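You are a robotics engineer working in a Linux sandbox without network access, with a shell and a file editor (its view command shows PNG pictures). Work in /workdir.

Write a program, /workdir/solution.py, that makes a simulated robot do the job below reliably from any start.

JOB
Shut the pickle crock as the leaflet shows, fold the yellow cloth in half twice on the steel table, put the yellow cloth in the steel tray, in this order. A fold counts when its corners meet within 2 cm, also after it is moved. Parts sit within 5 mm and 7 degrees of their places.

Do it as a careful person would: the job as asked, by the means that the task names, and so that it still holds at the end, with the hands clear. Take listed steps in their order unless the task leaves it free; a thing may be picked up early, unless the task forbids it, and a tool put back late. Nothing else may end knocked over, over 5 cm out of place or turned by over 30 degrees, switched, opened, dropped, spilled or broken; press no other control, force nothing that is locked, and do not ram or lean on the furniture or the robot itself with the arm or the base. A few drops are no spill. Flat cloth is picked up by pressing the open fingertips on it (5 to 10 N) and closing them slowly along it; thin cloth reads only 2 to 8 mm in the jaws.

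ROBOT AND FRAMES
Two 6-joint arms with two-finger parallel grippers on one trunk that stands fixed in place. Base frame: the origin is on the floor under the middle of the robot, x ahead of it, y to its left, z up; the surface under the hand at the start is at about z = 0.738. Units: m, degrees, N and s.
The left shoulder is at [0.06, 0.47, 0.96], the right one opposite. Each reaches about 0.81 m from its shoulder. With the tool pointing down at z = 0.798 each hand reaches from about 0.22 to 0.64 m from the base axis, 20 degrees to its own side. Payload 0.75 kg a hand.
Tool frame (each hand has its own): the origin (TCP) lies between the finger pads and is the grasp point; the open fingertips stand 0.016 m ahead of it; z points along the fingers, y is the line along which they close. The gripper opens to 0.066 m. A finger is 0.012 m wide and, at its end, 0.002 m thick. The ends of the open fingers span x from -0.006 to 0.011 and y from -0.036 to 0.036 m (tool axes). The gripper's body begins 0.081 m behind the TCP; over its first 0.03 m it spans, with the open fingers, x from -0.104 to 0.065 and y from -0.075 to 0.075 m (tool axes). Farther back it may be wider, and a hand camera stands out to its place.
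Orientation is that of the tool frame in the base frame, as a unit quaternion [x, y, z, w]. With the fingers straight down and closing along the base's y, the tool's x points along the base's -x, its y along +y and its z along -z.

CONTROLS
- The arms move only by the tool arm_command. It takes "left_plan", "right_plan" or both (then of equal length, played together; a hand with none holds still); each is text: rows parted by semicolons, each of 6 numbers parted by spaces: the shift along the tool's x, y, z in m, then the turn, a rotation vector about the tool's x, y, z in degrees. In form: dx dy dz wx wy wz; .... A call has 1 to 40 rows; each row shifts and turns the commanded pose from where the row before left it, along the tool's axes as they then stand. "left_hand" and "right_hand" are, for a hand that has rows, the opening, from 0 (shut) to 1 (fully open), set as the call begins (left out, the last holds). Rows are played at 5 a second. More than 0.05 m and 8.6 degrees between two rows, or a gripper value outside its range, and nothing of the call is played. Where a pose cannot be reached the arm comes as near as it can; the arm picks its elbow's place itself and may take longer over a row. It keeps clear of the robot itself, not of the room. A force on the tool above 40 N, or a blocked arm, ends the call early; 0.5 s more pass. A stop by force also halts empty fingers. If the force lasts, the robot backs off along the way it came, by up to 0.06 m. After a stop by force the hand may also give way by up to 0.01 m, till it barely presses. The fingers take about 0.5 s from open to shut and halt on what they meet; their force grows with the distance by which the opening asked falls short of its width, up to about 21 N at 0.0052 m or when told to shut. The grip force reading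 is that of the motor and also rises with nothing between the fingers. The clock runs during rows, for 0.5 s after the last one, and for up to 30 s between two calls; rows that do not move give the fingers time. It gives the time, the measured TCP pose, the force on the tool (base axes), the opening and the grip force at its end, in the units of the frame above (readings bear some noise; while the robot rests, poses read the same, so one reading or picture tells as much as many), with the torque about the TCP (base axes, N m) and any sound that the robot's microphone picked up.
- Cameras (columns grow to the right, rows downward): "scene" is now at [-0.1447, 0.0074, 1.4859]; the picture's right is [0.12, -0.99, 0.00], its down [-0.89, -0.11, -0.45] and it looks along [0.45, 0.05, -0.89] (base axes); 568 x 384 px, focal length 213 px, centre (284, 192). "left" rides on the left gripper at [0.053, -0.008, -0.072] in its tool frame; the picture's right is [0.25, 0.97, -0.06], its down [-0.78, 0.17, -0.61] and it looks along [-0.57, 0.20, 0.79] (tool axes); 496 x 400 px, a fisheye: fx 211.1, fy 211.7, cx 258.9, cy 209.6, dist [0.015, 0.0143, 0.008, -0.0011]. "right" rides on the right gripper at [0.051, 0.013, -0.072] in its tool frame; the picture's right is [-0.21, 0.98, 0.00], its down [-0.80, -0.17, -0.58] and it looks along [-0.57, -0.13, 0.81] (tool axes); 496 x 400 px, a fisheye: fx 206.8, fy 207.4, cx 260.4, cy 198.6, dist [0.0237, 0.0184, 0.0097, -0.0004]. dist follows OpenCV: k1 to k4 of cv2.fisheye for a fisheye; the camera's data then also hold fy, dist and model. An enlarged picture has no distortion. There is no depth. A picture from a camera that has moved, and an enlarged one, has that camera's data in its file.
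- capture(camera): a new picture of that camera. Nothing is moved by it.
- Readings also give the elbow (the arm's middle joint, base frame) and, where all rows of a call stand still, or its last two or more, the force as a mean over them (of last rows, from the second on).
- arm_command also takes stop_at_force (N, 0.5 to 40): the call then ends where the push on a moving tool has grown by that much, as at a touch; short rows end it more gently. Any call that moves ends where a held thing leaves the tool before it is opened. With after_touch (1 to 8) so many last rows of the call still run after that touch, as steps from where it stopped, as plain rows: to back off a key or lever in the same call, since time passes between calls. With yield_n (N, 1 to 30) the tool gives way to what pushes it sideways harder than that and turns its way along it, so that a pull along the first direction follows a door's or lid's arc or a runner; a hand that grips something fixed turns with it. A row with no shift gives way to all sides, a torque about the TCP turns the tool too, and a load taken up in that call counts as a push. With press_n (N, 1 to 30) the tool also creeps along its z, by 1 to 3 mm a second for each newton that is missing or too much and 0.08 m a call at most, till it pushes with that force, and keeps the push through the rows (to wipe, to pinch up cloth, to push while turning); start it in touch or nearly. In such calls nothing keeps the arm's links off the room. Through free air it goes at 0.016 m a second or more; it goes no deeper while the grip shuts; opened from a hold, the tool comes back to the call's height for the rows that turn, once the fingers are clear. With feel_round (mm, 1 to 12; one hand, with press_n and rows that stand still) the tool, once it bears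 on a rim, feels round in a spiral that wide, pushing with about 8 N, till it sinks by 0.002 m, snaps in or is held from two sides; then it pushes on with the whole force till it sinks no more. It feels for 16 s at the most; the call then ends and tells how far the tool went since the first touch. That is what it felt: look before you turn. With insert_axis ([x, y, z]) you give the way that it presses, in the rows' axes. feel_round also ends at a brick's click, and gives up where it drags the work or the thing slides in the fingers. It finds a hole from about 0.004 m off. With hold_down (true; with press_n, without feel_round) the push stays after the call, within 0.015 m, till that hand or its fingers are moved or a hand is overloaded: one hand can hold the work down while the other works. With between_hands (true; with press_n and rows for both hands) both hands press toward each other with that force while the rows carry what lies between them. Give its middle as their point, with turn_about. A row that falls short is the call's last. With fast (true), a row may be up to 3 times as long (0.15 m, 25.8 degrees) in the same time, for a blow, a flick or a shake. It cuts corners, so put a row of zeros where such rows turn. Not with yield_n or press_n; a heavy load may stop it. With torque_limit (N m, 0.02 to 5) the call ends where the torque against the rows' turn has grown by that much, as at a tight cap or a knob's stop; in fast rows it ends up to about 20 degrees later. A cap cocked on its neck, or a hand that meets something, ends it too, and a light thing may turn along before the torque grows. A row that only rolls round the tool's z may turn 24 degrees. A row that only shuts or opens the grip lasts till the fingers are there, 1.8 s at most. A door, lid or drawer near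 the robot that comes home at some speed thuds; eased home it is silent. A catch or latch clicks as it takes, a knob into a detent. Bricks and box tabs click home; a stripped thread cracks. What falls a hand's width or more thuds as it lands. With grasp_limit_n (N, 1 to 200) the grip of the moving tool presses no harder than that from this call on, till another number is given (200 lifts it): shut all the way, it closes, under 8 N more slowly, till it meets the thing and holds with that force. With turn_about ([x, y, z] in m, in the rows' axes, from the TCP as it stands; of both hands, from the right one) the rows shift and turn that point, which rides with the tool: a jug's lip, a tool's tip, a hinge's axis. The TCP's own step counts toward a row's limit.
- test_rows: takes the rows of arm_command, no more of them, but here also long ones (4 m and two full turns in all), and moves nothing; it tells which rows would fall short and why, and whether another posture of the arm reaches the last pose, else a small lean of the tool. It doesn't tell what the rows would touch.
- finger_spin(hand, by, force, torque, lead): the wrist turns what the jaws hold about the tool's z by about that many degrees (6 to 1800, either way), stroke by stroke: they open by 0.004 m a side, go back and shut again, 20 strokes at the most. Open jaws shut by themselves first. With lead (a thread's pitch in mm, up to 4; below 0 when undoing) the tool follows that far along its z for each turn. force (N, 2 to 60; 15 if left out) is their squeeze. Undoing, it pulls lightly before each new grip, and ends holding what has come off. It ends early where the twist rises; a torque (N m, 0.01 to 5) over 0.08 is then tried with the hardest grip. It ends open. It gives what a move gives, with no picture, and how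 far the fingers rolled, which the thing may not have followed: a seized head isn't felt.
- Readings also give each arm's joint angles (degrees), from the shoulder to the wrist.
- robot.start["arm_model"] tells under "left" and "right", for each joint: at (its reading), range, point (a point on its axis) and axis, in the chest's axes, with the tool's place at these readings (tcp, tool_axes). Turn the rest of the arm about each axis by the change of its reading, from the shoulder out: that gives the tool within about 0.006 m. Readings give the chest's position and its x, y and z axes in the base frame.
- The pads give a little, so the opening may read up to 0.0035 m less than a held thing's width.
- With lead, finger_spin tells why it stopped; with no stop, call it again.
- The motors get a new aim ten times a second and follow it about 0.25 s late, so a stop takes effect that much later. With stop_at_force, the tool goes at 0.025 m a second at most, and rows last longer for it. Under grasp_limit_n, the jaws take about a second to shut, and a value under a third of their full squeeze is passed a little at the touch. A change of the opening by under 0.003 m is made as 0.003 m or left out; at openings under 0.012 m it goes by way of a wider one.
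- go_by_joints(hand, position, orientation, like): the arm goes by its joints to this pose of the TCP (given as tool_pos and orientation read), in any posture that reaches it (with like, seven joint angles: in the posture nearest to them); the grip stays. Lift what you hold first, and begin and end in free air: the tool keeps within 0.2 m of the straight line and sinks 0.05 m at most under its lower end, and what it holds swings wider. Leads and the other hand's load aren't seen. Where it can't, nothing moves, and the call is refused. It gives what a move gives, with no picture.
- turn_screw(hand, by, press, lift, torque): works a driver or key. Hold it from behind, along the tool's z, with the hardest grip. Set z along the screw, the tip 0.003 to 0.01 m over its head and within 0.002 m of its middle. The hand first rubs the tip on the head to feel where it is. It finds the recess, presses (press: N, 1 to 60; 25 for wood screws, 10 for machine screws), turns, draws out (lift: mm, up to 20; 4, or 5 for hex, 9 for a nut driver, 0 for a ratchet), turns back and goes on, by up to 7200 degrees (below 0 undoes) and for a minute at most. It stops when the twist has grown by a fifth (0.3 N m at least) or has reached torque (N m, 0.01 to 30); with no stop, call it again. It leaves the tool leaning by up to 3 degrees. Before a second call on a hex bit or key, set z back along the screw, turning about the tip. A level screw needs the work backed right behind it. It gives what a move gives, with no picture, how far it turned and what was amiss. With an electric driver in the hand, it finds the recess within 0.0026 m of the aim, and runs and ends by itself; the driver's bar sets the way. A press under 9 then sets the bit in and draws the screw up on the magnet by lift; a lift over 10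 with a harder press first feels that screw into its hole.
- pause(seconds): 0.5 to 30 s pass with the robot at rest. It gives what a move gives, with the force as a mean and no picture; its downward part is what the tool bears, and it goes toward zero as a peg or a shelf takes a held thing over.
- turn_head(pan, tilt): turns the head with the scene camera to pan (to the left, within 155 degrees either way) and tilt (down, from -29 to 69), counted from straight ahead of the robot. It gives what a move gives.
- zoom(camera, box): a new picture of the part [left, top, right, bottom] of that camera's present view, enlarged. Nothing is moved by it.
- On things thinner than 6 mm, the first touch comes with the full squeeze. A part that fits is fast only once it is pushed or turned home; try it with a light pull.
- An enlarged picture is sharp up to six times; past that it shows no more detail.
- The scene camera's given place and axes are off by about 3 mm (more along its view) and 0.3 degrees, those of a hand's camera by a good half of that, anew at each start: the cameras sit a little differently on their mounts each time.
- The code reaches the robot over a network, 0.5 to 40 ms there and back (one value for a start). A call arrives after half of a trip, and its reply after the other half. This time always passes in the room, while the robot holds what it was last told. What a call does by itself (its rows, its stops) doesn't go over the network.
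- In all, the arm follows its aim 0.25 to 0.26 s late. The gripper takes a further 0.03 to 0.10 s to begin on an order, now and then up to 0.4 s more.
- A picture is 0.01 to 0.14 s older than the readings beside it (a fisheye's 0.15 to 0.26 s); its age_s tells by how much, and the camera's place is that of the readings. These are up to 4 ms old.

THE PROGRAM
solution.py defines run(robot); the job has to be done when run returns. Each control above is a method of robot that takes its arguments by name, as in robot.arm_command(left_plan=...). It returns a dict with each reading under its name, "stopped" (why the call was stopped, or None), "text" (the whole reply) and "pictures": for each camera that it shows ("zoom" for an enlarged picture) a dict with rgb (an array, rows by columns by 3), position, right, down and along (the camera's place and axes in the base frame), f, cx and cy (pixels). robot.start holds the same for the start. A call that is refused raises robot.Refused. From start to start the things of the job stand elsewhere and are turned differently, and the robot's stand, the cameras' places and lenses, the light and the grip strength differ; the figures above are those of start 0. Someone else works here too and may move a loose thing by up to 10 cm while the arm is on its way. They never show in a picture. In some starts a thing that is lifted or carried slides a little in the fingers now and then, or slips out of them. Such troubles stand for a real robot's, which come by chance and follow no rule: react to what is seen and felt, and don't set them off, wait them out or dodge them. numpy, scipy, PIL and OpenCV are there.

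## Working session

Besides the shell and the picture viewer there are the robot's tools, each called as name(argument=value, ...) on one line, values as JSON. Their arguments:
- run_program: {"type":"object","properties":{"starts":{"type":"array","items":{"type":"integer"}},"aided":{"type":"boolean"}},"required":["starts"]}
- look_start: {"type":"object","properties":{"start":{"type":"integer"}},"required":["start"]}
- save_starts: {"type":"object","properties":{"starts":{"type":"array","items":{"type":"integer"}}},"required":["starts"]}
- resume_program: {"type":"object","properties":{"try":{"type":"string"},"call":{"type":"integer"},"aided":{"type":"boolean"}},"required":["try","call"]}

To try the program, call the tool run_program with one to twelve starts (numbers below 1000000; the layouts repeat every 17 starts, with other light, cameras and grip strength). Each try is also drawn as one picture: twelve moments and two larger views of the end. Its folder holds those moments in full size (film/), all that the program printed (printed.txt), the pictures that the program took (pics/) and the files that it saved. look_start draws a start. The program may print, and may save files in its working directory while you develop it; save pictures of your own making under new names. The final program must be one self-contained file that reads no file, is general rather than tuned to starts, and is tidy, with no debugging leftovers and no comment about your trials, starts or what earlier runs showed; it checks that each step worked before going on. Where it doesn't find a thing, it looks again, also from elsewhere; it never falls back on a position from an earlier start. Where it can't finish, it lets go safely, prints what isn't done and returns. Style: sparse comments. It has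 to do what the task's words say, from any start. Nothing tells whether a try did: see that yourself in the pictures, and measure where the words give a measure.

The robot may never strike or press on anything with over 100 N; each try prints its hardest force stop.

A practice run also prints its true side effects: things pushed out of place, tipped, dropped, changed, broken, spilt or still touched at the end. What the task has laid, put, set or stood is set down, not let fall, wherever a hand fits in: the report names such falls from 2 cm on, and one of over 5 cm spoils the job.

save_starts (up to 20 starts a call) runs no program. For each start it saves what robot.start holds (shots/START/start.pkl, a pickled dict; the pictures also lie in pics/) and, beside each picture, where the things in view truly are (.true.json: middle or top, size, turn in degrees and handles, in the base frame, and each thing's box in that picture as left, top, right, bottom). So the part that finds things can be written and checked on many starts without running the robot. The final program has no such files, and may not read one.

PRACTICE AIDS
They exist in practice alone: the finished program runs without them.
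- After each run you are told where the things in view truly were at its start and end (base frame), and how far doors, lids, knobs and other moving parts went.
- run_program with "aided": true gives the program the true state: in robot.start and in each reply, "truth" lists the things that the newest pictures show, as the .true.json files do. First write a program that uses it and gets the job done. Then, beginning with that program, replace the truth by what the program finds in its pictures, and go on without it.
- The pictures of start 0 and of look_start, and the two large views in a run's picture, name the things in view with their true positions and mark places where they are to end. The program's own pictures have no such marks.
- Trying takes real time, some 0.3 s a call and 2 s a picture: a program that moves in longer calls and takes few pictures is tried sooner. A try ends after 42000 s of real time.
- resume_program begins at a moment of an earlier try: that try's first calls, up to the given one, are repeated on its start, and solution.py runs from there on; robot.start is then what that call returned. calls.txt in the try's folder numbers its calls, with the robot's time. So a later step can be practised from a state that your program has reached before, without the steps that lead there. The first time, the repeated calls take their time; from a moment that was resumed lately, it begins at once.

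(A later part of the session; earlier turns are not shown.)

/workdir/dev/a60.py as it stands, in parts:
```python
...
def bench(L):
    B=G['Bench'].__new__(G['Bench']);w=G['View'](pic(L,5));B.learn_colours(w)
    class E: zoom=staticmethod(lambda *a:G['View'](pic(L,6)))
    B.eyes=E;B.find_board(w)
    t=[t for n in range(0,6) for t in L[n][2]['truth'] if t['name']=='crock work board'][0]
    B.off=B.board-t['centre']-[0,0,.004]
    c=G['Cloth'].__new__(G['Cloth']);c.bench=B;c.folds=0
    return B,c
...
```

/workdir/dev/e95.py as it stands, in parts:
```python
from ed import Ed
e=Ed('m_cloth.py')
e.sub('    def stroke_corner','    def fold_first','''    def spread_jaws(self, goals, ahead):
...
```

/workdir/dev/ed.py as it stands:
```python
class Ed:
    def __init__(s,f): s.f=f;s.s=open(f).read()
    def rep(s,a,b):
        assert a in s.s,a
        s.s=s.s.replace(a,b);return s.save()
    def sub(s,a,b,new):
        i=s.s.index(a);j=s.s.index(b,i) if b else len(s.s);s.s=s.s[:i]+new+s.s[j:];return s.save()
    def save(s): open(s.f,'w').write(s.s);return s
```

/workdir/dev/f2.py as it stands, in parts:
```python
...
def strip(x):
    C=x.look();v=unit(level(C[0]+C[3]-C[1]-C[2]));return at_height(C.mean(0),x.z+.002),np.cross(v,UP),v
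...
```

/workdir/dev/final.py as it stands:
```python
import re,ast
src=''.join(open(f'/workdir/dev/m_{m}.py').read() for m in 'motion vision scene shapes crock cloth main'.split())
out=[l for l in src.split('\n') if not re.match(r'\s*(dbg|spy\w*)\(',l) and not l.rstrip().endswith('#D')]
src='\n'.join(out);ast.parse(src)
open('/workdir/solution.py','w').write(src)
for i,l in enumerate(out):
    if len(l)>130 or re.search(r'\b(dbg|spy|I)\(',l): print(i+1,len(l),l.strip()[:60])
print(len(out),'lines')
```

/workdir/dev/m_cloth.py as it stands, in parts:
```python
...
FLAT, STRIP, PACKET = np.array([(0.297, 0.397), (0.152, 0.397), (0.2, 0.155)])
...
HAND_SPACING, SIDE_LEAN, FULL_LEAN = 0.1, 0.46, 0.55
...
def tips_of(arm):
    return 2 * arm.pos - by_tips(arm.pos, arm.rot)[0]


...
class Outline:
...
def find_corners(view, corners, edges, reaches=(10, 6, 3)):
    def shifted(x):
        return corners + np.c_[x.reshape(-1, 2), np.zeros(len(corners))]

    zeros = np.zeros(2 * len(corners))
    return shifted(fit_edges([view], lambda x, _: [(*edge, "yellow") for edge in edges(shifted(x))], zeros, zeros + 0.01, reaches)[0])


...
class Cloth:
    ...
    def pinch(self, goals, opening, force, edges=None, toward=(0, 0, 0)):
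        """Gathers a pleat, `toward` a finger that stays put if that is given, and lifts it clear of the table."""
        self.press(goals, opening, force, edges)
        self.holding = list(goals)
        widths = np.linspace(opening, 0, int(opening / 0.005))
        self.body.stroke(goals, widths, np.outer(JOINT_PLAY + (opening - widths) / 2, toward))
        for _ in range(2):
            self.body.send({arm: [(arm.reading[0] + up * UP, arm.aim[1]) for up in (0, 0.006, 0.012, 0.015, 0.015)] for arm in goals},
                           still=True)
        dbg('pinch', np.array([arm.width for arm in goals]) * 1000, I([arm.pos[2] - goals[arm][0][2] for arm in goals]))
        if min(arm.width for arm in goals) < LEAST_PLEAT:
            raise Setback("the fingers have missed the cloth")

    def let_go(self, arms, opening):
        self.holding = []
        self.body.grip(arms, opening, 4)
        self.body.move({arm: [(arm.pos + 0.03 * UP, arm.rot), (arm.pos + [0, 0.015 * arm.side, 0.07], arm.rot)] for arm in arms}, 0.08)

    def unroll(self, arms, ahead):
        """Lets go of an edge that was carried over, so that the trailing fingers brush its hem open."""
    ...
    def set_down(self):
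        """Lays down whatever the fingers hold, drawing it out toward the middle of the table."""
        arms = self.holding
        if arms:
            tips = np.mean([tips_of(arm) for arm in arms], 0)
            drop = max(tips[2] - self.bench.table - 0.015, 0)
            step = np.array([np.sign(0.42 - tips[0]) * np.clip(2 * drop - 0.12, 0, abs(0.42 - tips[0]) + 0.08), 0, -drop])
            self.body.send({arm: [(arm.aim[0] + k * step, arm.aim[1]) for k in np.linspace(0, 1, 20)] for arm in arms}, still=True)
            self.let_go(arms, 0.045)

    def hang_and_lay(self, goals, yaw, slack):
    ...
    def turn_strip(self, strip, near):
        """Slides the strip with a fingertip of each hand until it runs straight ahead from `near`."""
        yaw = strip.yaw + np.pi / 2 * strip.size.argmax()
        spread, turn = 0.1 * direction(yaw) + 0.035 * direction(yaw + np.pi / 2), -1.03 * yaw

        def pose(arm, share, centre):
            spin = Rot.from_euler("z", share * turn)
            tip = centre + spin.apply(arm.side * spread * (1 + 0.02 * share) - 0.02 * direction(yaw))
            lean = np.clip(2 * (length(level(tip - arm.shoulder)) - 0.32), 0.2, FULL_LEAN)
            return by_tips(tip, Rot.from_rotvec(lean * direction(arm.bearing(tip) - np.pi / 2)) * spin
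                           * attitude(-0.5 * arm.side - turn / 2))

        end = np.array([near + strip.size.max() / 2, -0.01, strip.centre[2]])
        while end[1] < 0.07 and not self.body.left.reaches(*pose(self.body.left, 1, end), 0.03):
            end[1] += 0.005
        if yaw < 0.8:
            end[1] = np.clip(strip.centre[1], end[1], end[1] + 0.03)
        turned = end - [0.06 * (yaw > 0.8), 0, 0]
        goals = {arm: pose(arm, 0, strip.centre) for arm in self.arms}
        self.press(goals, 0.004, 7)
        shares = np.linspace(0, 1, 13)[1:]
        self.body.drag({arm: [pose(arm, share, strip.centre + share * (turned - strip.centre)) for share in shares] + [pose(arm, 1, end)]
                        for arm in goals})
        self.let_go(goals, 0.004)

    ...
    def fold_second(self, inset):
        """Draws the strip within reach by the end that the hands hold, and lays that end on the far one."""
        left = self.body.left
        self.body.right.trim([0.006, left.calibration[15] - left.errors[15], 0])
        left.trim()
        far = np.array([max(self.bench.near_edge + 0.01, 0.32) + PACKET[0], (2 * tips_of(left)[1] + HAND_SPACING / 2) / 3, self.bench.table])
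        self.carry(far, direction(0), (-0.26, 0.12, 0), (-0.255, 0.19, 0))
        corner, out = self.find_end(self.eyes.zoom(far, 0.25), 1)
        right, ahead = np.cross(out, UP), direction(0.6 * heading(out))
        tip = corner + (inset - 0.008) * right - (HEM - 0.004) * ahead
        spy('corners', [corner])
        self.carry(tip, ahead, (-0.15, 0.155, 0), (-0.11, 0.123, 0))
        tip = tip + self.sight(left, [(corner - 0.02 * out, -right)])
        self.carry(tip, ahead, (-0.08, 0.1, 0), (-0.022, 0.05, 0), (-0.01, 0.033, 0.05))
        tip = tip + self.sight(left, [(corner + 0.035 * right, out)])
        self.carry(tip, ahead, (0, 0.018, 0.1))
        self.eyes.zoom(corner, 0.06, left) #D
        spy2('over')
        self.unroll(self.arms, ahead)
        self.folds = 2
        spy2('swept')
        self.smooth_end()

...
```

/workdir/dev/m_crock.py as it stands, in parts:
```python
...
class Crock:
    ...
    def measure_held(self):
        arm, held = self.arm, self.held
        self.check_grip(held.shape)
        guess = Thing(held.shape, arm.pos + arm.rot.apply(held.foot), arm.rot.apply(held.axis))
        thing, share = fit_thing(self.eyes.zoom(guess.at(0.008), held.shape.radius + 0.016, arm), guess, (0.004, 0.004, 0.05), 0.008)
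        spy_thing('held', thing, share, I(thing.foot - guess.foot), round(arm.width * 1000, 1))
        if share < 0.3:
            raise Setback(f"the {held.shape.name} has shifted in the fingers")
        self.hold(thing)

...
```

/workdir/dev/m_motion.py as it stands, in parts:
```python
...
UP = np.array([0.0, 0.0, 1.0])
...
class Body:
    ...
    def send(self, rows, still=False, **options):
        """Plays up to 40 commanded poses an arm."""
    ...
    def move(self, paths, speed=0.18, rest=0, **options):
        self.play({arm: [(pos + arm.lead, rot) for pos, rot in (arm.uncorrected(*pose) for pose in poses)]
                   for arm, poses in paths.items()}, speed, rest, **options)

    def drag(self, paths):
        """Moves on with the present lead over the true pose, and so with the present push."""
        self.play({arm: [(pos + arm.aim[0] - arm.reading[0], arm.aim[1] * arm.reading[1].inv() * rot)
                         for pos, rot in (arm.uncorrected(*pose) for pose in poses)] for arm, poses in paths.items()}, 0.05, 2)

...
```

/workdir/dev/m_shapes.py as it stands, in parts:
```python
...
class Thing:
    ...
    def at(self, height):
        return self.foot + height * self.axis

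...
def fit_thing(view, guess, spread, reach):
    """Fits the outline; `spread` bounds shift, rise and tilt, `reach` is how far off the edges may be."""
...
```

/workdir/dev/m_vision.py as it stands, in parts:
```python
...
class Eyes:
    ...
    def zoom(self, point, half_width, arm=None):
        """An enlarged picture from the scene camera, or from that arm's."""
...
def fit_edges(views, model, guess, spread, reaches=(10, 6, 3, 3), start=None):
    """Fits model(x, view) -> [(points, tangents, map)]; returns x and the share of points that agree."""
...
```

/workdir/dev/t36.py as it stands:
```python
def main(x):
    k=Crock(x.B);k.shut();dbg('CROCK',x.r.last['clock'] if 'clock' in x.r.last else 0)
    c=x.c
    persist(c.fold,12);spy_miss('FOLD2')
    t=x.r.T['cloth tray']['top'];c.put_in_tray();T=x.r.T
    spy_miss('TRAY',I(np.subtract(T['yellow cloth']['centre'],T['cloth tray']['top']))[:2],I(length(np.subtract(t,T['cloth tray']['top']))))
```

```bash
cd /workdir/dev; cat > e96.py <<'EOF'
from ed import Ed
Ed('m_crock.py').rep("""        thing, share = fit_thing(self.eyes.zoom(guess.at(0.008), held.shape.radius + 0.016, arm), guess, (0.004, 0.004, 0.05), 0.008)
""","""        view = self.eyes.zoom(guess.at(0.008), held.shape.radius + 0.016, arm)
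        thing, share = fit_thing(view, guess, (0.004, 0.004, 0.05), 0.008)
""")
e=Ed('m_cloth.py')
e.rep("""    return shifted(fit_edges([view], lambda x, _: [(*edge, "yellow") for edge in edges(shifted(x))], zeros, zeros + 0.01, reaches)[0])
""","""    x, _ = fit_edges([view], lambda x, _: [(*edge, "yellow") for edge in edges(shifted(x))], zeros, zeros + 0.01, reaches)
    return shifted(x)
""")
e.rep("""            self.body.send({arm: [(arm.reading[0] + up * UP, arm.aim[1]) for up in (0, 0.006, 0.012, 0.015, 0.015)] for arm in goals},
                           still=True)
""","""            self.body.send({arm: [(arm.reading[0] + up * UP, arm.aim[1]) for up in (0, 0.006, 0.012, 0.015, 0.015)]
                            for arm in goals}, still=True)
""")
e.rep("""        self.body.move({arm: [(arm.pos + 0.03 * UP, arm.rot), (arm.pos + [0, 0.015 * arm.side, 0.07], arm.rot)] for arm in arms}, 0.08)
""","""        self.body.move({arm: [(arm.pos + 0.03 * UP, arm.rot), (arm.pos + [0, 0.015 * arm.side, 0.07], arm.rot)]
                        for arm in arms}, 0.08)
""")
e.rep("""            self.body.send({arm: [(arm.aim[0] + k * step, arm.aim[1]) for k in np.linspace(0, 1, 20)] for arm in arms}, still=True)
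""","""            self.body.send({arm: [(arm.aim[0] + k * step, arm.aim[1]) for k in np.linspace(0, 1, 20)] for arm in arms},
                           still=True)
""")
e.rep("""        self.body.drag({arm: [pose(arm, share, strip.centre + share * (turned - strip.centre)) for share in shares] + [pose(arm, 1, end)]
                        for arm in goals})
""","""        self.body.drag({arm: [pose(arm, share, strip.centre + share * (turned - strip.centre)) for share in shares]
                        + [pose(arm, 1, end)] for arm in goals})
""")
e.rep("""        far = np.array([max(self.bench.near_edge + 0.01, 0.32) + PACKET[0], (2 * tips_of(left)[1] + HAND_SPACING / 2) / 3, self.bench.table])
""","""        far = np.array([max(self.bench.near_edge + 0.01, 0.32) + PACKET[0], (2 * tips_of(left)[1] + HAND_SPACING / 2) / 3,
                        self.bench.table])
""")
EOF
python e96.py; python final.py; ./mk t36.py
```

```text
1420 lines
```

run_program(starts=[15,16,17,20,21,22,23,24,25,26,27,28], aided=true)

```text
start 15: the program ran to its end; ended at 548 s after 363 calls; force stops 0; side effects: none; picture: runs/096_start15/film.png
truly, at the start (base frame, m): wooden disc middle [0.378, 0.405, 0.765], turned -88.0 degrees; stone ring middle [0.437, 0.264, 0.753], turned -109.0 degrees; stone ring middle [0.518, 0.269, 0.753], turned -73.0 degrees; crock lid middle [0.302, 0.3, 0.765], turned -88.0 degrees; yellow cloth middle [0.397, 0.006, 0.737], its own corners [[0.24, 0.195, 0.737], [0.259, -0.201, 0.741], [0.556, -0.184, 0.737], [0.535, 0.213, 0.738]], 100% lying open; steel table top [0.572, 0.021, 0.736], turned -88.0 degrees; cloth tray top [0.423, -0.313, 0.74], turned -85.0 degrees; pickle crock middle [0.506, 0.396, 0.794],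 turned -88.0 degrees; crock work board middle [0.404, 0.35, 0.74], turned -88.0 degrees; steel tray middle [0.423, -0.313, 0.747], turned -85.0 degrees
truly, at the end (base frame, m): crock lid middle [0.505, 0.397, 0.857], turned -61.0 degrees; yellow cloth middle [0.434, -0.318, 0.747], its own corners [[0.516, -0.236, 0.743], [0.518, -0.236, 0.752], [0.507, -0.236, 0.747], [0.516, -0.238, 0.741]], 23% lying open; steel table top [0.572, 0.021, 0.736], turned -88.0 degrees; cloth tray top [0.423, -0.313, 0.74], turned -85.0 degrees; pickle crock middle [0.506, 0.396, 0.794], turned -88.0 degrees; crock work board middle [0.404, 0.35, 0.74], turned -88.0 degrees; steel tray middle [0.423, -0.313, 0.747], turned -85.0 degrees

start 16: the program ran to its end; ended at 623 s after 389 calls; force stops 0; side effects: none; picture: runs/096_start16/film.png
truly, at the start (base frame, m): wooden disc middle [0.464, 0.429, 0.771], turned -78.0 degrees; stone ring middle [0.56, 0.26, 0.759], turned -91.0 degrees; stone ring middle [0.733, 0.344, 0.751], turned -164.0 degrees; crock lid middle [0.418, 0.288, 0.771], turned -91.0 degrees; yellow cloth middle [0.513, -0.01, 0.743], its own corners [[0.376, 0.194, 0.743], [0.355, -0.202, 0.747], [0.653, -0.215, 0.743], [0.67, 0.183, 0.744]], 100% lying open; steel table top [0.671, -0.006, 0.743], turned -91.0 degrees; cloth tray top [0.503, -0.324, 0.747], turned -89.0 degrees; crock work board middle [0.523, 0.333, 0.747], turned -91.0 degrees; pickle crock middle [0.627, 0.373, 0.8], turned -91.0 degrees; steel tray middle [0.503, -0.324, 0.754], turned -89.0 degrees
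truly, at the end (base frame, m): crock lid middle [0.617, 0.373, 0.863], turned -75.0 degrees; yellow cloth middle [0.508, -0.333, 0.754], its own corners [[0.596, -0.255, 0.749], [0.599, -0.256, 0.758], [0.592, -0.264, 0.762], [0.598, -0.256, 0.747]], 25% lying open; steel table top [0.671, -0.006, 0.743], turned -91.0 degrees; cloth tray top [0.503, -0.324, 0.747], turned -89.0 degrees; steel tray middle [0.503, -0.324, 0.754], turned -89.0 degrees; crock work board middle [0.523, 0.333, 0.747], turned -91.0 degrees; pickle crock middle [0.618, 0.373, 0.8], turned -89.0 degrees
Trying again: the hand cannot get at the stone ring

start 17: the program ran to its end; ended at 658 s after 428 calls; force stops 0; side effects: none; picture: runs/096_start17/film.png
truly, at the start (base frame, m): wooden disc middle [0.398, 0.345, 0.767], turned -89.0 degrees; stone ring middle [0.528, 0.217, 0.755], turned -78.0 degrees; stone ring middle [0.599, 0.233, 0.752], turned -84.0 degrees; crock lid middle [0.32, 0.242, 0.767], turned -89.0 degrees; yellow cloth middle [0.428, -0.04, 0.739], its own corners [[0.29, 0.163, 0.739], [0.27, -0.233, 0.743], [0.568, -0.244, 0.739], [0.584, 0.153, 0.739]], 100% lying open; steel table top [0.585, -0.041, 0.738], turned -89.0 degrees; cloth tray top [0.464, -0.397, 0.742], turned -103.0 degrees; crock work board middle [0.423, 0.291, 0.742], turned -89.0 degrees; pickle crock middle [0.525, 0.335, 0.796], turned -89.0 degrees; steel tray middle [0.464, -0.397, 0.749], turned -103.0 degrees
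truly, at the end (base frame, m): crock lid middle [0.526, 0.335, 0.859], turned -64.0 degrees; yellow cloth middle [0.45, -0.4, 0.749], its own corners [[0.552, -0.35, 0.744], [0.565, -0.353, 0.751], [0.556, -0.359, 0.757], [0.553, -0.352, 0.743]], 25% lying open; steel table top [0.585, -0.041, 0.738], turned -89.0 degrees; cloth tray top [0.464, -0.397, 0.742], turned -103.0 degrees; steel tray middle [0.464, -0.397, 0.749], turned -103.0 degrees; pickle crock middle [0.525, 0.335, 0.796], turned -89.0 degrees; crock work board middle [0.423, 0.291, 0.742], turned -89.0 degrees
Trying again: the pickle crock is not where it was
Trying again: stopped in row 5 (left hand): the held thing left the tool; the commanded pose is now the measured one

start 20: the program ran to its end; ended at 566 s after 374 calls; force stops 0; side effects: none; picture: runs/096_start20/film.png
truly, at the start (base frame, m): wooden disc middle [0.399, 0.475, 0.763], turned 176.0 degrees; stone ring middle [0.506, 0.306, 0.751], turned -91.0 degrees; stone ring middle [0.57, 0.29, 0.751], turned -165.0 degrees; crock lid middle [0.355, 0.323, 0.763], turned -85.0 degrees; yellow cloth middle [0.515, 0.042, 0.735], its own corners [[0.351, 0.224, 0.735], [0.387, -0.171, 0.739], [0.683, -0.141, 0.735], [0.644, 0.254, 0.736]], 100% lying open; steel table top [0.637, 0.058, 0.735], turned -85.0 degrees; cloth tray top [0.548, -0.275, 0.739], turned -81.0 degrees; crock work board middle [0.454, 0.379, 0.739], turned -85.0 degrees; pickle crock middle [0.553, 0.429, 0.792], turned -85.0 degrees
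truly, at the end (base frame, m): crock lid middle [0.554, 0.43, 0.855], turned -63.0 degrees; yellow cloth middle [0.546, -0.282, 0.745], its own corners [[0.624, -0.197, 0.741], [0.629, -0.194, 0.744], [0.629, -0.204, 0.749], [0.625, -0.199, 0.739]], 24% lying open; steel table top [0.637, 0.058, 0.735], turned -85.0 degrees; cloth tray top [0.548, -0.275, 0.739], turned -81.0 degrees; pickle crock middle [0.553, 0.429, 0.792], turned -85.0 degrees; crock work board middle [0.454, 0.379, 0.739], turned -85.0 degrees
Trying again: stopped in row 4 (left hand): the held thing left the tool; the commanded pose is now the measured one
Trying again: stopped in row 5 (left hand): the held thing left the tool; the commanded pose is now the measured one

start 21: the program ran to its end; ended at 619 s after 409 calls; force stops 0; side effects: none; picture: runs/096_start21/film.png
truly, at the start (base frame, m): wooden disc middle [0.449, 0.383, 0.765], turned -85.0 degrees; stone ring middle [0.465, 0.249, 0.753], turned 122.0 degrees; stone ring middle [0.652, 0.248, 0.751], turned 105.0 degrees; crock lid middle [0.379, 0.274, 0.765], turned -85.0 degrees; yellow cloth middle [0.555, -0.011, 0.737], its own corners [[0.394, 0.175, 0.737], [0.422, -0.221, 0.741], [0.719, -0.196, 0.737], [0.687, 0.2, 0.737]], 100% lying open; steel table top [0.664, 0.012, 0.736], turned -85.0 degrees; cloth tray top [0.581, -0.352, 0.74], turned -100.0 degrees; crock work board middle [0.478, 0.33, 0.74], turned -85.0 degrees; pickle crock middle [0.576, 0.382, 0.794], turned -85.0 degrees; steel tray middle [0.581, -0.352, 0.747], turned -100.0 degrees
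truly, at the end (base frame, m): crock lid middle [0.577, 0.382, 0.857], turned -62.0 degrees; yellow cloth middle [0.575, -0.349, 0.746], its own corners [[0.674, -0.306, 0.743], [0.682, -0.309, 0.744], [0.674, -0.302, 0.746], [0.678, -0.278, 0.741]], 25% lying open; steel table top [0.664, 0.012, 0.736], turned -85.0 degrees; cloth tray top [0.581, -0.352, 0.74], turned -100.0 degrees; pickle crock middle [0.577, 0.382, 0.794], turned -85.0 degrees; crock work board middle [0.478, 0.33, 0.74], turned -85.0 degrees; steel tray middle [0.581, -0.352, 0.747], turned -100.0 degrees
Trying again: the cloth has bunched in the fingers

start 22: the program ran to its end; ended at 622 s after 408 calls; force stops 0; side effects: none; picture: runs/096_start22/film.png
truly, at the start (base frame, m): wooden disc middle [0.353, 0.369, 0.775], turned -75.0 degrees; stone ring middle [0.469, 0.216, 0.763], turned -86.0 degrees; stone ring middle [0.568, 0.213, 0.763], turned -21.0 degrees; crock lid middle [0.326, 0.231, 0.775], turned -86.0 degrees; yellow cloth middle [0.465, -0.062, 0.747], its own corners [[0.312, 0.13, 0.747], [0.324, -0.267, 0.751], [0.622, -0.254, 0.747], [0.606, 0.143, 0.748]], 100% lying open; steel table top [0.605, -0.038, 0.746], turned -86.0 degrees; cloth tray top [0.458, -0.4, 0.75], turned -92.0 degrees; crock work board middle [0.426, 0.285, 0.75], turned -86.0 degrees; pickle crock middle [0.526, 0.334, 0.804], turned -86.0 degrees
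truly, at the end (base frame, m): crock lid middle [0.527, 0.333, 0.867], turned -61.0 degrees; yellow cloth middle [0.462, -0.409, 0.758], its own corners [[0.546, -0.342, 0.753], [0.574, -0.349, 0.751], [0.54, -0.349, 0.758], [0.548, -0.343, 0.751]], 23% lying open; steel table top [0.605, -0.038, 0.746], turned -86.0 degrees; cloth tray top [0.458, -0.4, 0.75], turned -92.0 degrees; steel tray middle [0.458, -0.4, 0.757], turned -92.0 degrees; pickle crock middle [0.526, 0.334, 0.804], turned -86.0 degrees; crock work board middle [0.426, 0.285, 0.75], turned -86.0 degrees
Trying again: the stone ring has moved
Trying again: the cloth has bunched in the fingers
Trying again: the cloth has bunched in the fingers

start 23: the program ran to its end; ended at 654 s after 427 calls; force stops 0; side effects: none; picture: runs/096_start23/film.png
truly, at the start (base frame, m): wooden disc middle [0.354, 0.387, 0.771], turned -78.0 degrees; stone ring middle [0.524, 0.215, 0.76], turned -93.0 degrees; stone ring middle [0.597, 0.224, 0.76], turned -164.0 degrees; crock lid middle [0.369, 0.231, 0.772], turned -84.0 degrees; yellow cloth middle [0.543, -0.055, 0.744], its own corners [[0.38, 0.129, 0.744], [0.412, -0.267, 0.748], [0.709, -0.239, 0.744], [0.676, 0.15, 0.744]], 100% lying open; steel table top [0.655, -0.031, 0.743], turned -84.0 degrees; cloth tray top [0.577, -0.367, 0.747], turned -89.0 degrees; crock work board middle [0.468, 0.287, 0.747], turned -84.0 degrees
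truly, at the end (base frame, m): crock lid middle [0.568, 0.338, 0.864], turned -59.0 degrees; yellow cloth middle [0.566, -0.382, 0.755], its own corners [[0.657, -0.312, 0.75], [0.654, -0.3, 0.76], [0.652, -0.31, 0.762], [0.646, -0.305, 0.748]], 25% lying open; steel table top [0.655, -0.031, 0.743], turned -84.0 degrees; cloth tray top [0.576, -0.367, 0.747], turned -89.0 degrees; pickle crock middle [0.566, 0.339, 0.801], turned -84.0 degrees; steel tray middle [0.576, -0.367, 0.754], turned -89.0 degrees; crock work board middle [0.468, 0.287, 0.747], turned -84.0 degrees
Trying again: the cloth has bunched in the fingers

start 24: the program ran to its end; ended at 496 s after 330 calls; force stops 0; side effects: none; picture: runs/096_start24/film.png
truly, at the start (base frame, m): wooden disc middle [0.34, 0.374, 0.763], turned -16.0 degrees; stone ring middle [0.484, 0.213, 0.751], turned -84.0 degrees; stone ring middle [0.571, 0.192, 0.751], turned -179.0 degrees; crock lid middle [0.357, 0.229, 0.763], turned -85.0 degrees; yellow cloth middle [0.496, -0.047, 0.736], its own corners [[0.332, 0.136, 0.736], [0.366, -0.259, 0.739], [0.663, -0.23, 0.736], [0.626, 0.166, 0.736]], 100% lying open; steel table top [0.641, -0.035, 0.735], turned -85.0 degrees; cloth tray top [0.502, -0.39, 0.739], turned -77.0 degrees; crock work board middle [0.456, 0.285, 0.739], turned -85.0 degrees; pickle crock middle [0.555, 0.336, 0.792], turned -85.0 degrees; steel tray middle [0.502, -0.39, 0.746], turned -77.0 degrees
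truly, at the end (base frame, m): crock lid middle [0.556, 0.335, 0.855], turned -61.0 degrees; yellow cloth middle [0.5, -0.394, 0.746], its own corners [[0.56, -0.298, 0.741], [0.567, -0.291, 0.745], [0.572, -0.303, 0.751], [0.561, -0.3, 0.74]], 24% lying open; steel table top [0.641, -0.035, 0.735], turned -85.0 degrees; cloth tray top [0.502, -0.39, 0.739], turned -77.0 degrees; steel tray middle [0.502, -0.39, 0.746], turned -77.0 degrees; pickle crock middle [0.555, 0.336, 0.792], turned -85.0 degrees; crock work board middle [0.456, 0.285, 0.739], turned -85.0 degrees

start 25: the program ran to its end; ended at 583 s after 378 calls; force stops 0; side effects: none; picture: runs/096_start25/film.png
truly, at the start (base frame, m): wooden disc middle [0.459, 0.389, 0.765], turned -90.0 degrees; stone ring middle [0.471, 0.257, 0.752], turned 86.0 degrees; stone ring middle [0.642, 0.259, 0.752], turned 176.0 degrees; crock lid middle [0.379, 0.287, 0.764], turned -90.0 degrees; yellow cloth middle [0.495, -0.011, 0.737], its own corners [[0.352, 0.189, 0.737], [0.342, -0.207, 0.74], [0.64, -0.211, 0.737], [0.647, 0.186, 0.737]], 100% lying open; steel table top [0.638, -0.001, 0.736], turned -90.0 degrees; cloth tray top [0.502, -0.33, 0.74], turned -88.0 degrees; crock work board middle [0.483, 0.334, 0.74], turned -90.0 degrees; steel tray middle [0.502, -0.33, 0.747], turned -88.0 degrees; pickle crock middle [0.586, 0.376, 0.793], turned -90.0 degrees
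truly, at the end (base frame, m): crock lid middle [0.586, 0.376, 0.856], turned -70.0 degrees; yellow cloth middle [0.499, -0.336, 0.747], its own corners [[0.585, -0.262, 0.742], [0.599, -0.263, 0.749], [0.592, -0.272, 0.758], [0.585, -0.264, 0.741]], 24% lying open; steel table top [0.638, -0.001, 0.736], turned -90.0 degrees; cloth tray top [0.502, -0.33, 0.74], turned -88.0 degrees; crock work board middle [0.483, 0.334, 0.74], turned -90.0 degrees; pickle crock middle [0.586, 0.376, 0.793], turned -90.0 degrees; steel tray middle [0.502, -0.33, 0.747], turned -88.0 degrees

start 26: the program ran to its end; ended at 634 s after 406 calls; force stops 0; side effects: none; picture: runs/096_start26/film.png
truly, at the start (base frame, m): wooden disc middle [0.426, 0.297, 0.767], turned -110.0 degrees; stone ring middle [0.441, 0.129, 0.755], turned -9.0 degrees; stone ring middle [0.627, 0.124, 0.751], turned 57.0 degrees; crock lid middle [0.338, 0.17, 0.767], turned -95.0 degrees; yellow cloth middle [0.425, -0.126, 0.739], its own corners [[0.296, 0.083, 0.739], [0.258, -0.312, 0.743], [0.555, -0.337, 0.739], [0.59, 0.059, 0.74]], 100% lying open; steel table top [0.569, -0.141, 0.738], turned -95.0 degrees; cloth tray top [0.423, -0.456, 0.742], turned -94.0 degrees; crock work board middle [0.446, 0.207, 0.742], turned -95.0 degrees; pickle crock middle [0.552, 0.239, 0.796], turned -95.0 degrees; steel tray middle [0.423, -0.456, 0.749], turned -94.0 degrees
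truly, at the end (base frame, m): crock lid middle [0.543, 0.233, 0.859], turned -75.0 degrees; yellow cloth middle [0.423, -0.464, 0.748], its own corners [[0.513, -0.399, 0.745], [0.533, -0.403, 0.743], [0.523, -0.413, 0.749], [0.512, -0.401, 0.743]], 24% lying open; steel table top [0.569, -0.141, 0.738], turned -95.0 degrees; cloth tray top [0.423, -0.456, 0.742], turned -94.0 degrees; steel tray middle [0.423, -0.456, 0.749], turned -94.0 degrees
Trying again: the hand cannot get at the stone ring
Trying again: the cloth has bunched in the fingers

start 27: the program ran to its end; ended at 504 s after 338 calls; force stops 0; side effects: none; picture: runs/096_start27/film.png
truly, at the start (base frame, m): wooden disc middle [0.352, 0.491, 0.768], turned -148.0 degrees; stone ring middle [0.457, 0.341, 0.756], turned -83.0 degrees; stone ring middle [0.591, 0.335, 0.755], turned -127.0 degrees; crock lid middle [0.313, 0.35, 0.768], turned -83.0 degrees; yellow cloth middle [0.447, 0.067, 0.74], its own corners [[0.281, 0.248, 0.74], [0.319, -0.146, 0.744], [0.615, -0.114, 0.74], [0.574, 0.281, 0.741]], 100% lying open; steel table top [0.603, 0.094, 0.74], turned -83.0 degrees; cloth tray top [0.457, -0.294, 0.743], turned -89.0 degrees; pickle crock middle [0.508, 0.462, 0.797], turned -83.0 degrees; crock work board middle [0.411, 0.408, 0.743], turned -83.0 degrees
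truly, at the end (base frame, m): crock lid middle [0.507, 0.463, 0.86], turned -59.0 degrees; yellow cloth middle [0.443, -0.295, 0.751], its own corners [[0.527, -0.215, 0.746], [0.537, -0.216, 0.751], [0.528, -0.223, 0.756], [0.528, -0.218, 0.744]], 25% lying open; steel table top [0.603, 0.094, 0.74], turned -83.0 degrees; cloth tray top [0.457, -0.294, 0.743], turned -89.0 degrees; pickle crock middle [0.508, 0.462, 0.797], turned -83.0 degrees; crock work board middle [0.411, 0.408, 0.743], turned -83.0 degrees; steel tray middle [0.457, -0.294, 0.75], turned -89.0 degrees
Trying again: the stone ring is not well in the fingers

start 28: the program ran to its end; ended at 583 s after 379 calls; force stops 0; side effects: none; picture: runs/096_start28/film.png
truly, at the start (base frame, m): wooden disc middle [0.419, 0.402, 0.776], turned -52.0 degrees; stone ring middle [0.464, 0.201, 0.764], turned -52.0 degrees; stone ring middle [0.698, 0.21, 0.756], turned 47.0 degrees; crock lid middle [0.37, 0.258, 0.776], turned -94.0 degrees; yellow cloth middle [0.448, -0.043, 0.749], its own corners [[0.315, 0.163, 0.749], [0.285, -0.232, 0.752], [0.582, -0.251, 0.749], [0.609, 0.146, 0.749]], 100% lying open; steel table top [0.607, -0.048, 0.748], turned -94.0 degrees; cloth tray top [0.466, -0.378, 0.752], turned -105.0 degrees; crock work board middle [0.477, 0.297, 0.752], turned -94.0 degrees; pickle crock middle [0.583, 0.332, 0.805], turned -94.0 degrees; steel tray middle [0.466, -0.378, 0.759], turned -105.0 degrees
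truly, at the end (base frame, m): crock lid middle [0.546, 0.34, 0.868], turned -71.0 degrees; yellow cloth middle [0.462, -0.388, 0.757], its own corners [[0.57, -0.338, 0.754], [0.567, -0.338, 0.764], [0.562, -0.339, 0.764], [0.569, -0.338, 0.753]], 23% lying open; steel table top [0.607, -0.048, 0.748], turned -94.0 degrees; cloth tray top [0.466, -0.378, 0.752], turned -105.0 degrees; steel tray middle [0.466, -0.378, 0.759], turned -105.0 degrees; pickle crock middle [0.547, 0.34, 0.805], turned -93.0 degrees; crock work board middle [0.477, 0.297, 0.752], turned -94.0 degrees
Trying again: the hand cannot get at the stone ring
```

```bash
cd /workdir/dev; ./d3 096 15 16 17 20 21 22 23 24 25 26 27 28; cat x.py | head -80
```

```text
== 15 strip [1 -6 1] [-367 17 1] [-368 18 7] c [-2 1] trim [-2 6] [-3 0] pinch [3.3 4.2] [16 26] lifted [-1 6 10] [-3 17 10] c [4 5] seen [0 -5] 1 seen [0 0] 1 
  244 over [-44 -23 18] swept [-18 -16 9] [-5 -1 20] iron [1 -6] [-11 -7] [4 0] [3 14 7 1] 0.26 max 17 18 2 
  291 FOLD2 [1 -6] [-9 -3] [5 1] [3 11 7 1] 0.26 max 15 15 out 196 0.98 trim [0 1] pinch [4.2] [15] out -17 0.98 
  363 TRAY [0 -2] [-9 0] [2 0] [7 16 11 5] 0.23 max 11 12 [11 -5] 0
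== 16 strip [2 -5 0] [-394 -3 0] [-396 -1 7] c [-2 4] trim [0 2] [-2 0] pinch [3.1 3.9] [25 12] lifted [-1 12 -3] [-4 16 3] c [1 6] seen [0 -4] 1 seen [1 0] 1 
  278 over [-43 -19 18] swept [-24 1 15] [-7 1 23] iron [2 -4] [-8 -1] [2 2] [2 13 14 0] 0.26 max 10 17 2 
  325 FOLD2 [3 -5] [-4 -1] [4 2] [2 10 13 0] 0.26 max 9 15 out 191 0.96 trim [0 0] pinch [6.] [9] out -12 0.78 
  389 TRAY [2 -1] [-4 -9] [3 -1] [6 15 19 4] 0.25 max 11 18 [5 -9] 0
== 17 strip [2 -3 1] [-394 9 1] [-394 13 8] c [-1 8] trim [-1 1] [-3 0] pinch [3.2 9.] [14 20] lifted [1 10 1] [-6 14 7] c [3 6] seen [0 -1] 1 seen [-1 0] 1 
  287 over [-45 -8 16] swept [-11 3 19] [6 4 19] iron [1 -4] [3 -1] [12 2] [3 10 15 1] 0.26 max 13 15 2 
  335 FOLD2 [1 -4] [5 0] [12 3] [2 8 14 1] 0.26 max 13 15 out 191 0.68 trim [0 -2] pinch [6.7] [2] out -13 0.62 
  428 TRAY [1 -2] [4 -9] [13 -3] [6 13 19 5] 0.25 max 13 16 [-14 -3] 0
== 20 strip [2 -4 0] [-395 21 0] [-395 24 7] c [-1 5] trim [-1 3] [-3 0] pinch [3.4 5.3] [21 14] lifted [0 7 11] [-9 14 6] c [2 6] seen [0 -3] 1 seen [-2 0] 1 
  257 over [-36 -18 18] swept [-11 -8 10] [-1 4 21] iron [3 -3] [-2 -5] [7 6] [2 5 8 0] 0.26 max 14 15 2 
  300 FOLD2 [3 -4] [1 -1] [6 6] [2 5 8 0] 0.26 max 10 12 trim [0 0] pinch [4.6] [9] out -11 0.97 
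  374 TRAY [1 -2] [5 -7] [5 3] [6 9 14 4] 0.24 max 10 12 [-2 -7] 0
== 21 strip [3 -6 1] [-386 18 1] [-387 19 4] c [-1 3] trim [-4 0] [0 0] pinch [9.4 4.8] [14 10] 
  251 SETBACK the cloth has bunched in the fingers strip [3 -6 1] [-381 13 1] [-383 14 5] c [-4 1] trim [-6 -2] [2 0] pinch [4.4 4.8] [12 10] lifted [-6 21 -4] [-10 17 6] c [2 7] seen [0 0] 1 seen [0 0] 1 
  296 over [-34 -21 17] swept [-16 1 20] [1 0 19] iron [4 -6] [-4 1] [7 1] [3 6 6 1] 0.26 max 11 12 2 
  340 FOLD2 [3 -6] [-3 5] [7 2] [3 6 6 1] 0.26 max 13 13 out 199 0.61 trim [0 1] pinch [6.9] [15] out -22 0.58 
  409 TRAY [4 28] [0 4] [8 -3] [7 8 10 5] 0.25 max 31 31 [-6 3] 0
== 22 strip [2 -5 1] [-337 -3 1] [-336 3 4] c [-4 6] trim [-4 2] [-3 0] pinch [12.2 6.5] [15 16] 
  218 SETBACK the cloth has bunched in the fingers strip [2 -5 1] [-338 -7 1] [-337 1 5] c [-1 7] trim [-1 1] [-1 0] pinch [11.8 4.2] [19 16] 
  257 SETBACK the cloth has bunched in the fingers strip [2 -5 1] [-336 -13 1] [-336 -4 7] c [-3 7] trim [-1 1] [-3 -1] pinch [4.2 3.4] [19 19] lifted [-4 13 -5] [-11 15 2] c [0 4] seen [0 -2] 1 seen [-1 0] 1 
  303 over [-36 -22 19] swept [-31 -6 10] [-35 -1 13] iron [3 -4] [-3 -2] [26 4] [3 13 9 1] 0.25 max 30 30 2 
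  345 FOLD2 [3 -3] [-2 -1] [29 3] [2 1 8 1] 0.26 max 31 32 out 198 0.82 trim [0 1] pinch [4.9] [11] out -23 0.73 
  408 TRAY [2 -1] [-6 -7] [28 -7] [7 5 12 5] 0.23 max 34 35 [4 -9] 0
== 23 strip [-2 -16 1] [-392 -1 1] [-392 7 8] c [-1 9] trim [-6 1] [1 0] pinch [8. 4.2] [18 17] 
  265 SETBACK the cloth has bunched in the fingers strip [-2 -16 2] [-388 -8 1] [-388 0 11] c [0 10] trim [1 0] [-3 0] pinch [4.2 3.4] [19 14] lifted [-7 14 -3] [-14 21 7] c [3 0] seen [-4 13] 1 seen [0 0] 1 
  318 over [-38 -20 20] swept [-14 3 22] [-7 12 22] iron [1 -11] [-2 1] [-6 14] [1 9 18 1] 0.26 max 26 27 2 
  365 FOLD2 [3 -12] [-1 3] [-5 13] [1 8 14 1] 0.26 max 26 27 out 200 0.78 trim [0 2] pinch [3.8] [12] out -2 0.66 
  427 TRAY [-11 7] [-5 2] [-3 12] [7 17 19 5] 0.25 max 13 16 [-10 -15] 0
== 24 strip [2 -2 1] [-358 10 1] [-359 11 7] c [-2 3] trim [-2 1] [-3 0] pinch [4.6 4.2] [17 9] lifted [3 10 13] [-7 14 9] c [2 3] seen [0 0] 1 seen [-1 0] 1 
  230 over [-39 -16 17] swept [-6 -5 9] [4 4 20] iron [2 -2] [5 0] [10 6] [2 4 8 1] 0.27 max 12 12 2 
  273 FOLD2 [1 -3] [8 -3] [9 6] [2 4 10 1] 0.26 max 12 12 trim [-1 2] pinch [4.2] [12] out -13 0.55 
  330 TRAY [1 -2] [12 -5] [7 7] [6 10 16 5] 0.24 max 13 16 [-2 -4] 0
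== 25 strip [1 -5 1] [-345 5 1] [-347 8 7] c [-1 4] trim [-1 3] [-2 0] pinch [3.4 11.2] [21 15] lifted [-1 12 5] [-5 17 3] c [3 5] seen [0 -4] 1 seen [-1 0] 1 
  263 over [-38 -18 19] swept [-5 -2 17] [3 3 24] iron [3 -4] [7 -1] [13 6] [2 10 13 1] 0.26 max 14 17 1 
  306 FOLD2 [3 -4] [6 1] [13 6] [2 9 17 1] 0.26 max 14 17 trim [0 0] pinch [4.2] [12] out -21 0.75 
  378 TRAY [0 -2] [7 -10] [14 -1] [6 13 22 5] 0.24 max 14 20 [-3 -6] 0
== 26 strip [12 0 1] [-306 -22 1] [-306 -15 6] c [-1 7] trim [3 6] [4 0] pinch [9.6 3.1] [19 16] 
  261 SETBACK the cloth has bunched in the fingers strip [12 0 1] [-302 -40 1] [-309 -22 5] c [1 -1] trim [9 7] [9 1] pinch [3.1 3.4] [21 16] lifted [-7 5 7] [-8 7 15] c [9 -1] seen [0 -4] 1 seen [-5 -1] 1 
  304 over [-35 -26 20] swept [11 -20 11] [21 -8 5] iron [6 -10] [18 -19] [20 2] [1 1 6 1] 0.26 max 26 27 2 
  352 FOLD2 [5 -9] [15 -10] [19 4] [1 1 8 1] 0.27 max 19 19 out 199 0.82 trim [0 2] pinch [7.4] [14] out -20 0.96 
  406 TRAY [-1 -2] [10 -14] [20 -4] [7 5 11 5] 0.24 max 21 21 [0 -8] 0
== 27 strip [4 -6 1] [-394 3 1] [-395 7 8] c [0 5] trim [1 7] [-3 0] pinch [3.3 4.4] [10 13] lifted [-4 14 2] [-4 7 16] c [0 6] seen [1 -6] 1 seen [0 0] 1 
  249 over [-40 -21 18] swept [-15 -2 9] [4 -4 19] iron [4 -6] [-1 -3] [10 -1] [3 8 13 1] 0.26 max 11 13 2 
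  293 FOLD2 [4 -5] [0 -3] [10 2] [3 7 11 1] 0.26 max 11 12 trim [0 -1] pinch [3.6] [12] out -7 0.74 
  338 TRAY [1 -3] [1 -8] [10 -1] [7 12 17 5] 0.25 max 11 13 [-14 -1] 0
== 28 strip [1 -4 1] [-394 6 1] [-394 9 6] c [-2 4] trim [-5 4] [-4 0] pinch [3.5 4.6] [17 18] lifted [0 15 -4] [-4 17 7] c [3 3] seen [0 -3] 1 seen [2 0] 1 
  275 over [-42 -19 18] swept [-23 0 24] [-8 1 19] iron [1 -4] [-8 0] [-2 1] [2 10 13 1] 0.26 max 10 16 2 
  319 FOLD2 [0 -4] [-6 0] [-3 2] [2 10 11 1] 0.26 max 7 12 out 196 0.69 trim [0 -1] pinch [4.6] [12] out -12 0.7 
  379 TRAY [-1 0] [-8 -1] [-3 0] [6 16 16 5] 0.23 max 8 13 [-4 -10] 0

import traceback
class X:
    def __init__(s,robot):
        _G['x']=s;s.r=_Rec(robot)
        if robot.start['clock']>5:
            import pickle,base64;q=s.r.start
            s.sid,(V,cal),aims,q['arm_model'],T=pickle.loads(base64.b64decode(_STATES))[q['clock']]
            s.r.T={t['name']:t for t in T}
            q['pictures']={c:s.r.capture(camera=c)['pictures'][c] for c in ('scene',)+HANDS};s.B=Bench(s.r);vars(s.B).update(V)
            for a,c,(p,R) in zip(s.B.body.arms,cal,aims): a.calibration=c;a.trim();a.aim=p,Rot.from_quat(R)
        else: s.sid=_sid(robot);s.B=Bench(s.r);s.B.survey()
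        s.var=s.sid//17;s.b=s.B.body;s.z=s.B.table;s.c=Cloth(s.B)
        s.off=s.B.board-s.r.T['crock work board']['centre']-[0,0,.004]
    def corners(s): return np.array(s.r.T['yellow cloth']['own_corners'])+s.off
    def look(s):
        s.B.eyes.zoom(np.array(s.r.T['yellow cloth']['centre'])+[0,0,.02],.3);return s.corners()
    def miss(s,tag,pairs,*a):
        C=s.corners();dbg(tag,*[((C[i]-C[j])[:2]*1000).round().astype(int) for i,j in pairs],(C[:,2]*1000-s.z*1000).astype(int),s.r.T['yellow cloth']['lies_open'],'max',I(length(level(C-C[:,None])).max()),I(length(C-C[:,None]).max()),*a)
def spy_miss(tag,*a): _G['x'].miss(tag,[(3,0),(2,0),(1,0)],*a)
def spy(tag,*a):
    x=_G['x'];W=np.array([q.width*1000 for q in x.b.arms]);C=x.look()
    if tag=='corners': dbg(tag,*[I(c-C[np.argmin(length(C-c)+3*(C[:,2]-x.z))])[:2] for c in a[0]])
    else: dbg(tag,I(C[0]-[0,0,x.z]),*I(C[[3,2,1]]-level(C[0])-[0,0,x.z]),*a)
def run(robot):
    try: main(X(robot))
    except Exception as e: dbg(" < ".join(f"{f.name}:{f.lineno}" for f in traceback.extract_tb(e.__traceback__)[::-1]),repr(e)[:150])
def I(v): return (np.array(v)*1000).round().astype(int)

def _true(name,near):
    x=_G['x'];c=[t for t in x.r.last.get('truth') or [] if t['name']==name] or [x.r.T[name]]
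    return min(c,key=lambda t:length(t['centre']+x.off-near))
def spy_thing(tag,th,share,*a):
    t=_true(th.shape.name,th.foot);dbg(tag,th.shape.name[-4:],I(th.at(th.shape.height/2)-t['centre']-_G['x'].off),'tilt',np.degrees(th.axis[:2]),t['tilt'],round(share,2),*a)
def spy_grasp(th,e): dbg('grasp',I(e))
def spy_over(h,e):
    x=_G['x'];a=x.b.left;x.B.eyes.capture('left');t=_true(h.shape.name,a.pos);c=_true('pickle crock',a.pos)
    dbg('over',I(e),'true',I(np.subtract(t['centre'],c['centre'])-[0,0,.0495+h.shape.height/2]),t['tilt'])

def spy2(tag,*a):
    x=_G['x'];C=x.look();l,r=x.b.arms;u=unit(level(r.rot.apply([0,1,0])));u*=np.sign(u[0]);A=np.array([u,np.cross(UP,u),UP]).T;T=tips_of(l)
    if tag in('lifted','drawn'): dbg(tag,'sp',I(length(T-tips_of(r))),*I((C[[2,1]]-T)@A),np.array([l.width,r.width])*1000)
    else: o=at_height(C[0],x.z);dbg(tag,round(np.degrees(heading(u))),'T',I((T-o)@A),*I((C[[3,2,1]]-o)@A),*a)
    return length(C[2]-C[1])<.022 and C[2,2]-x.z>.02
```

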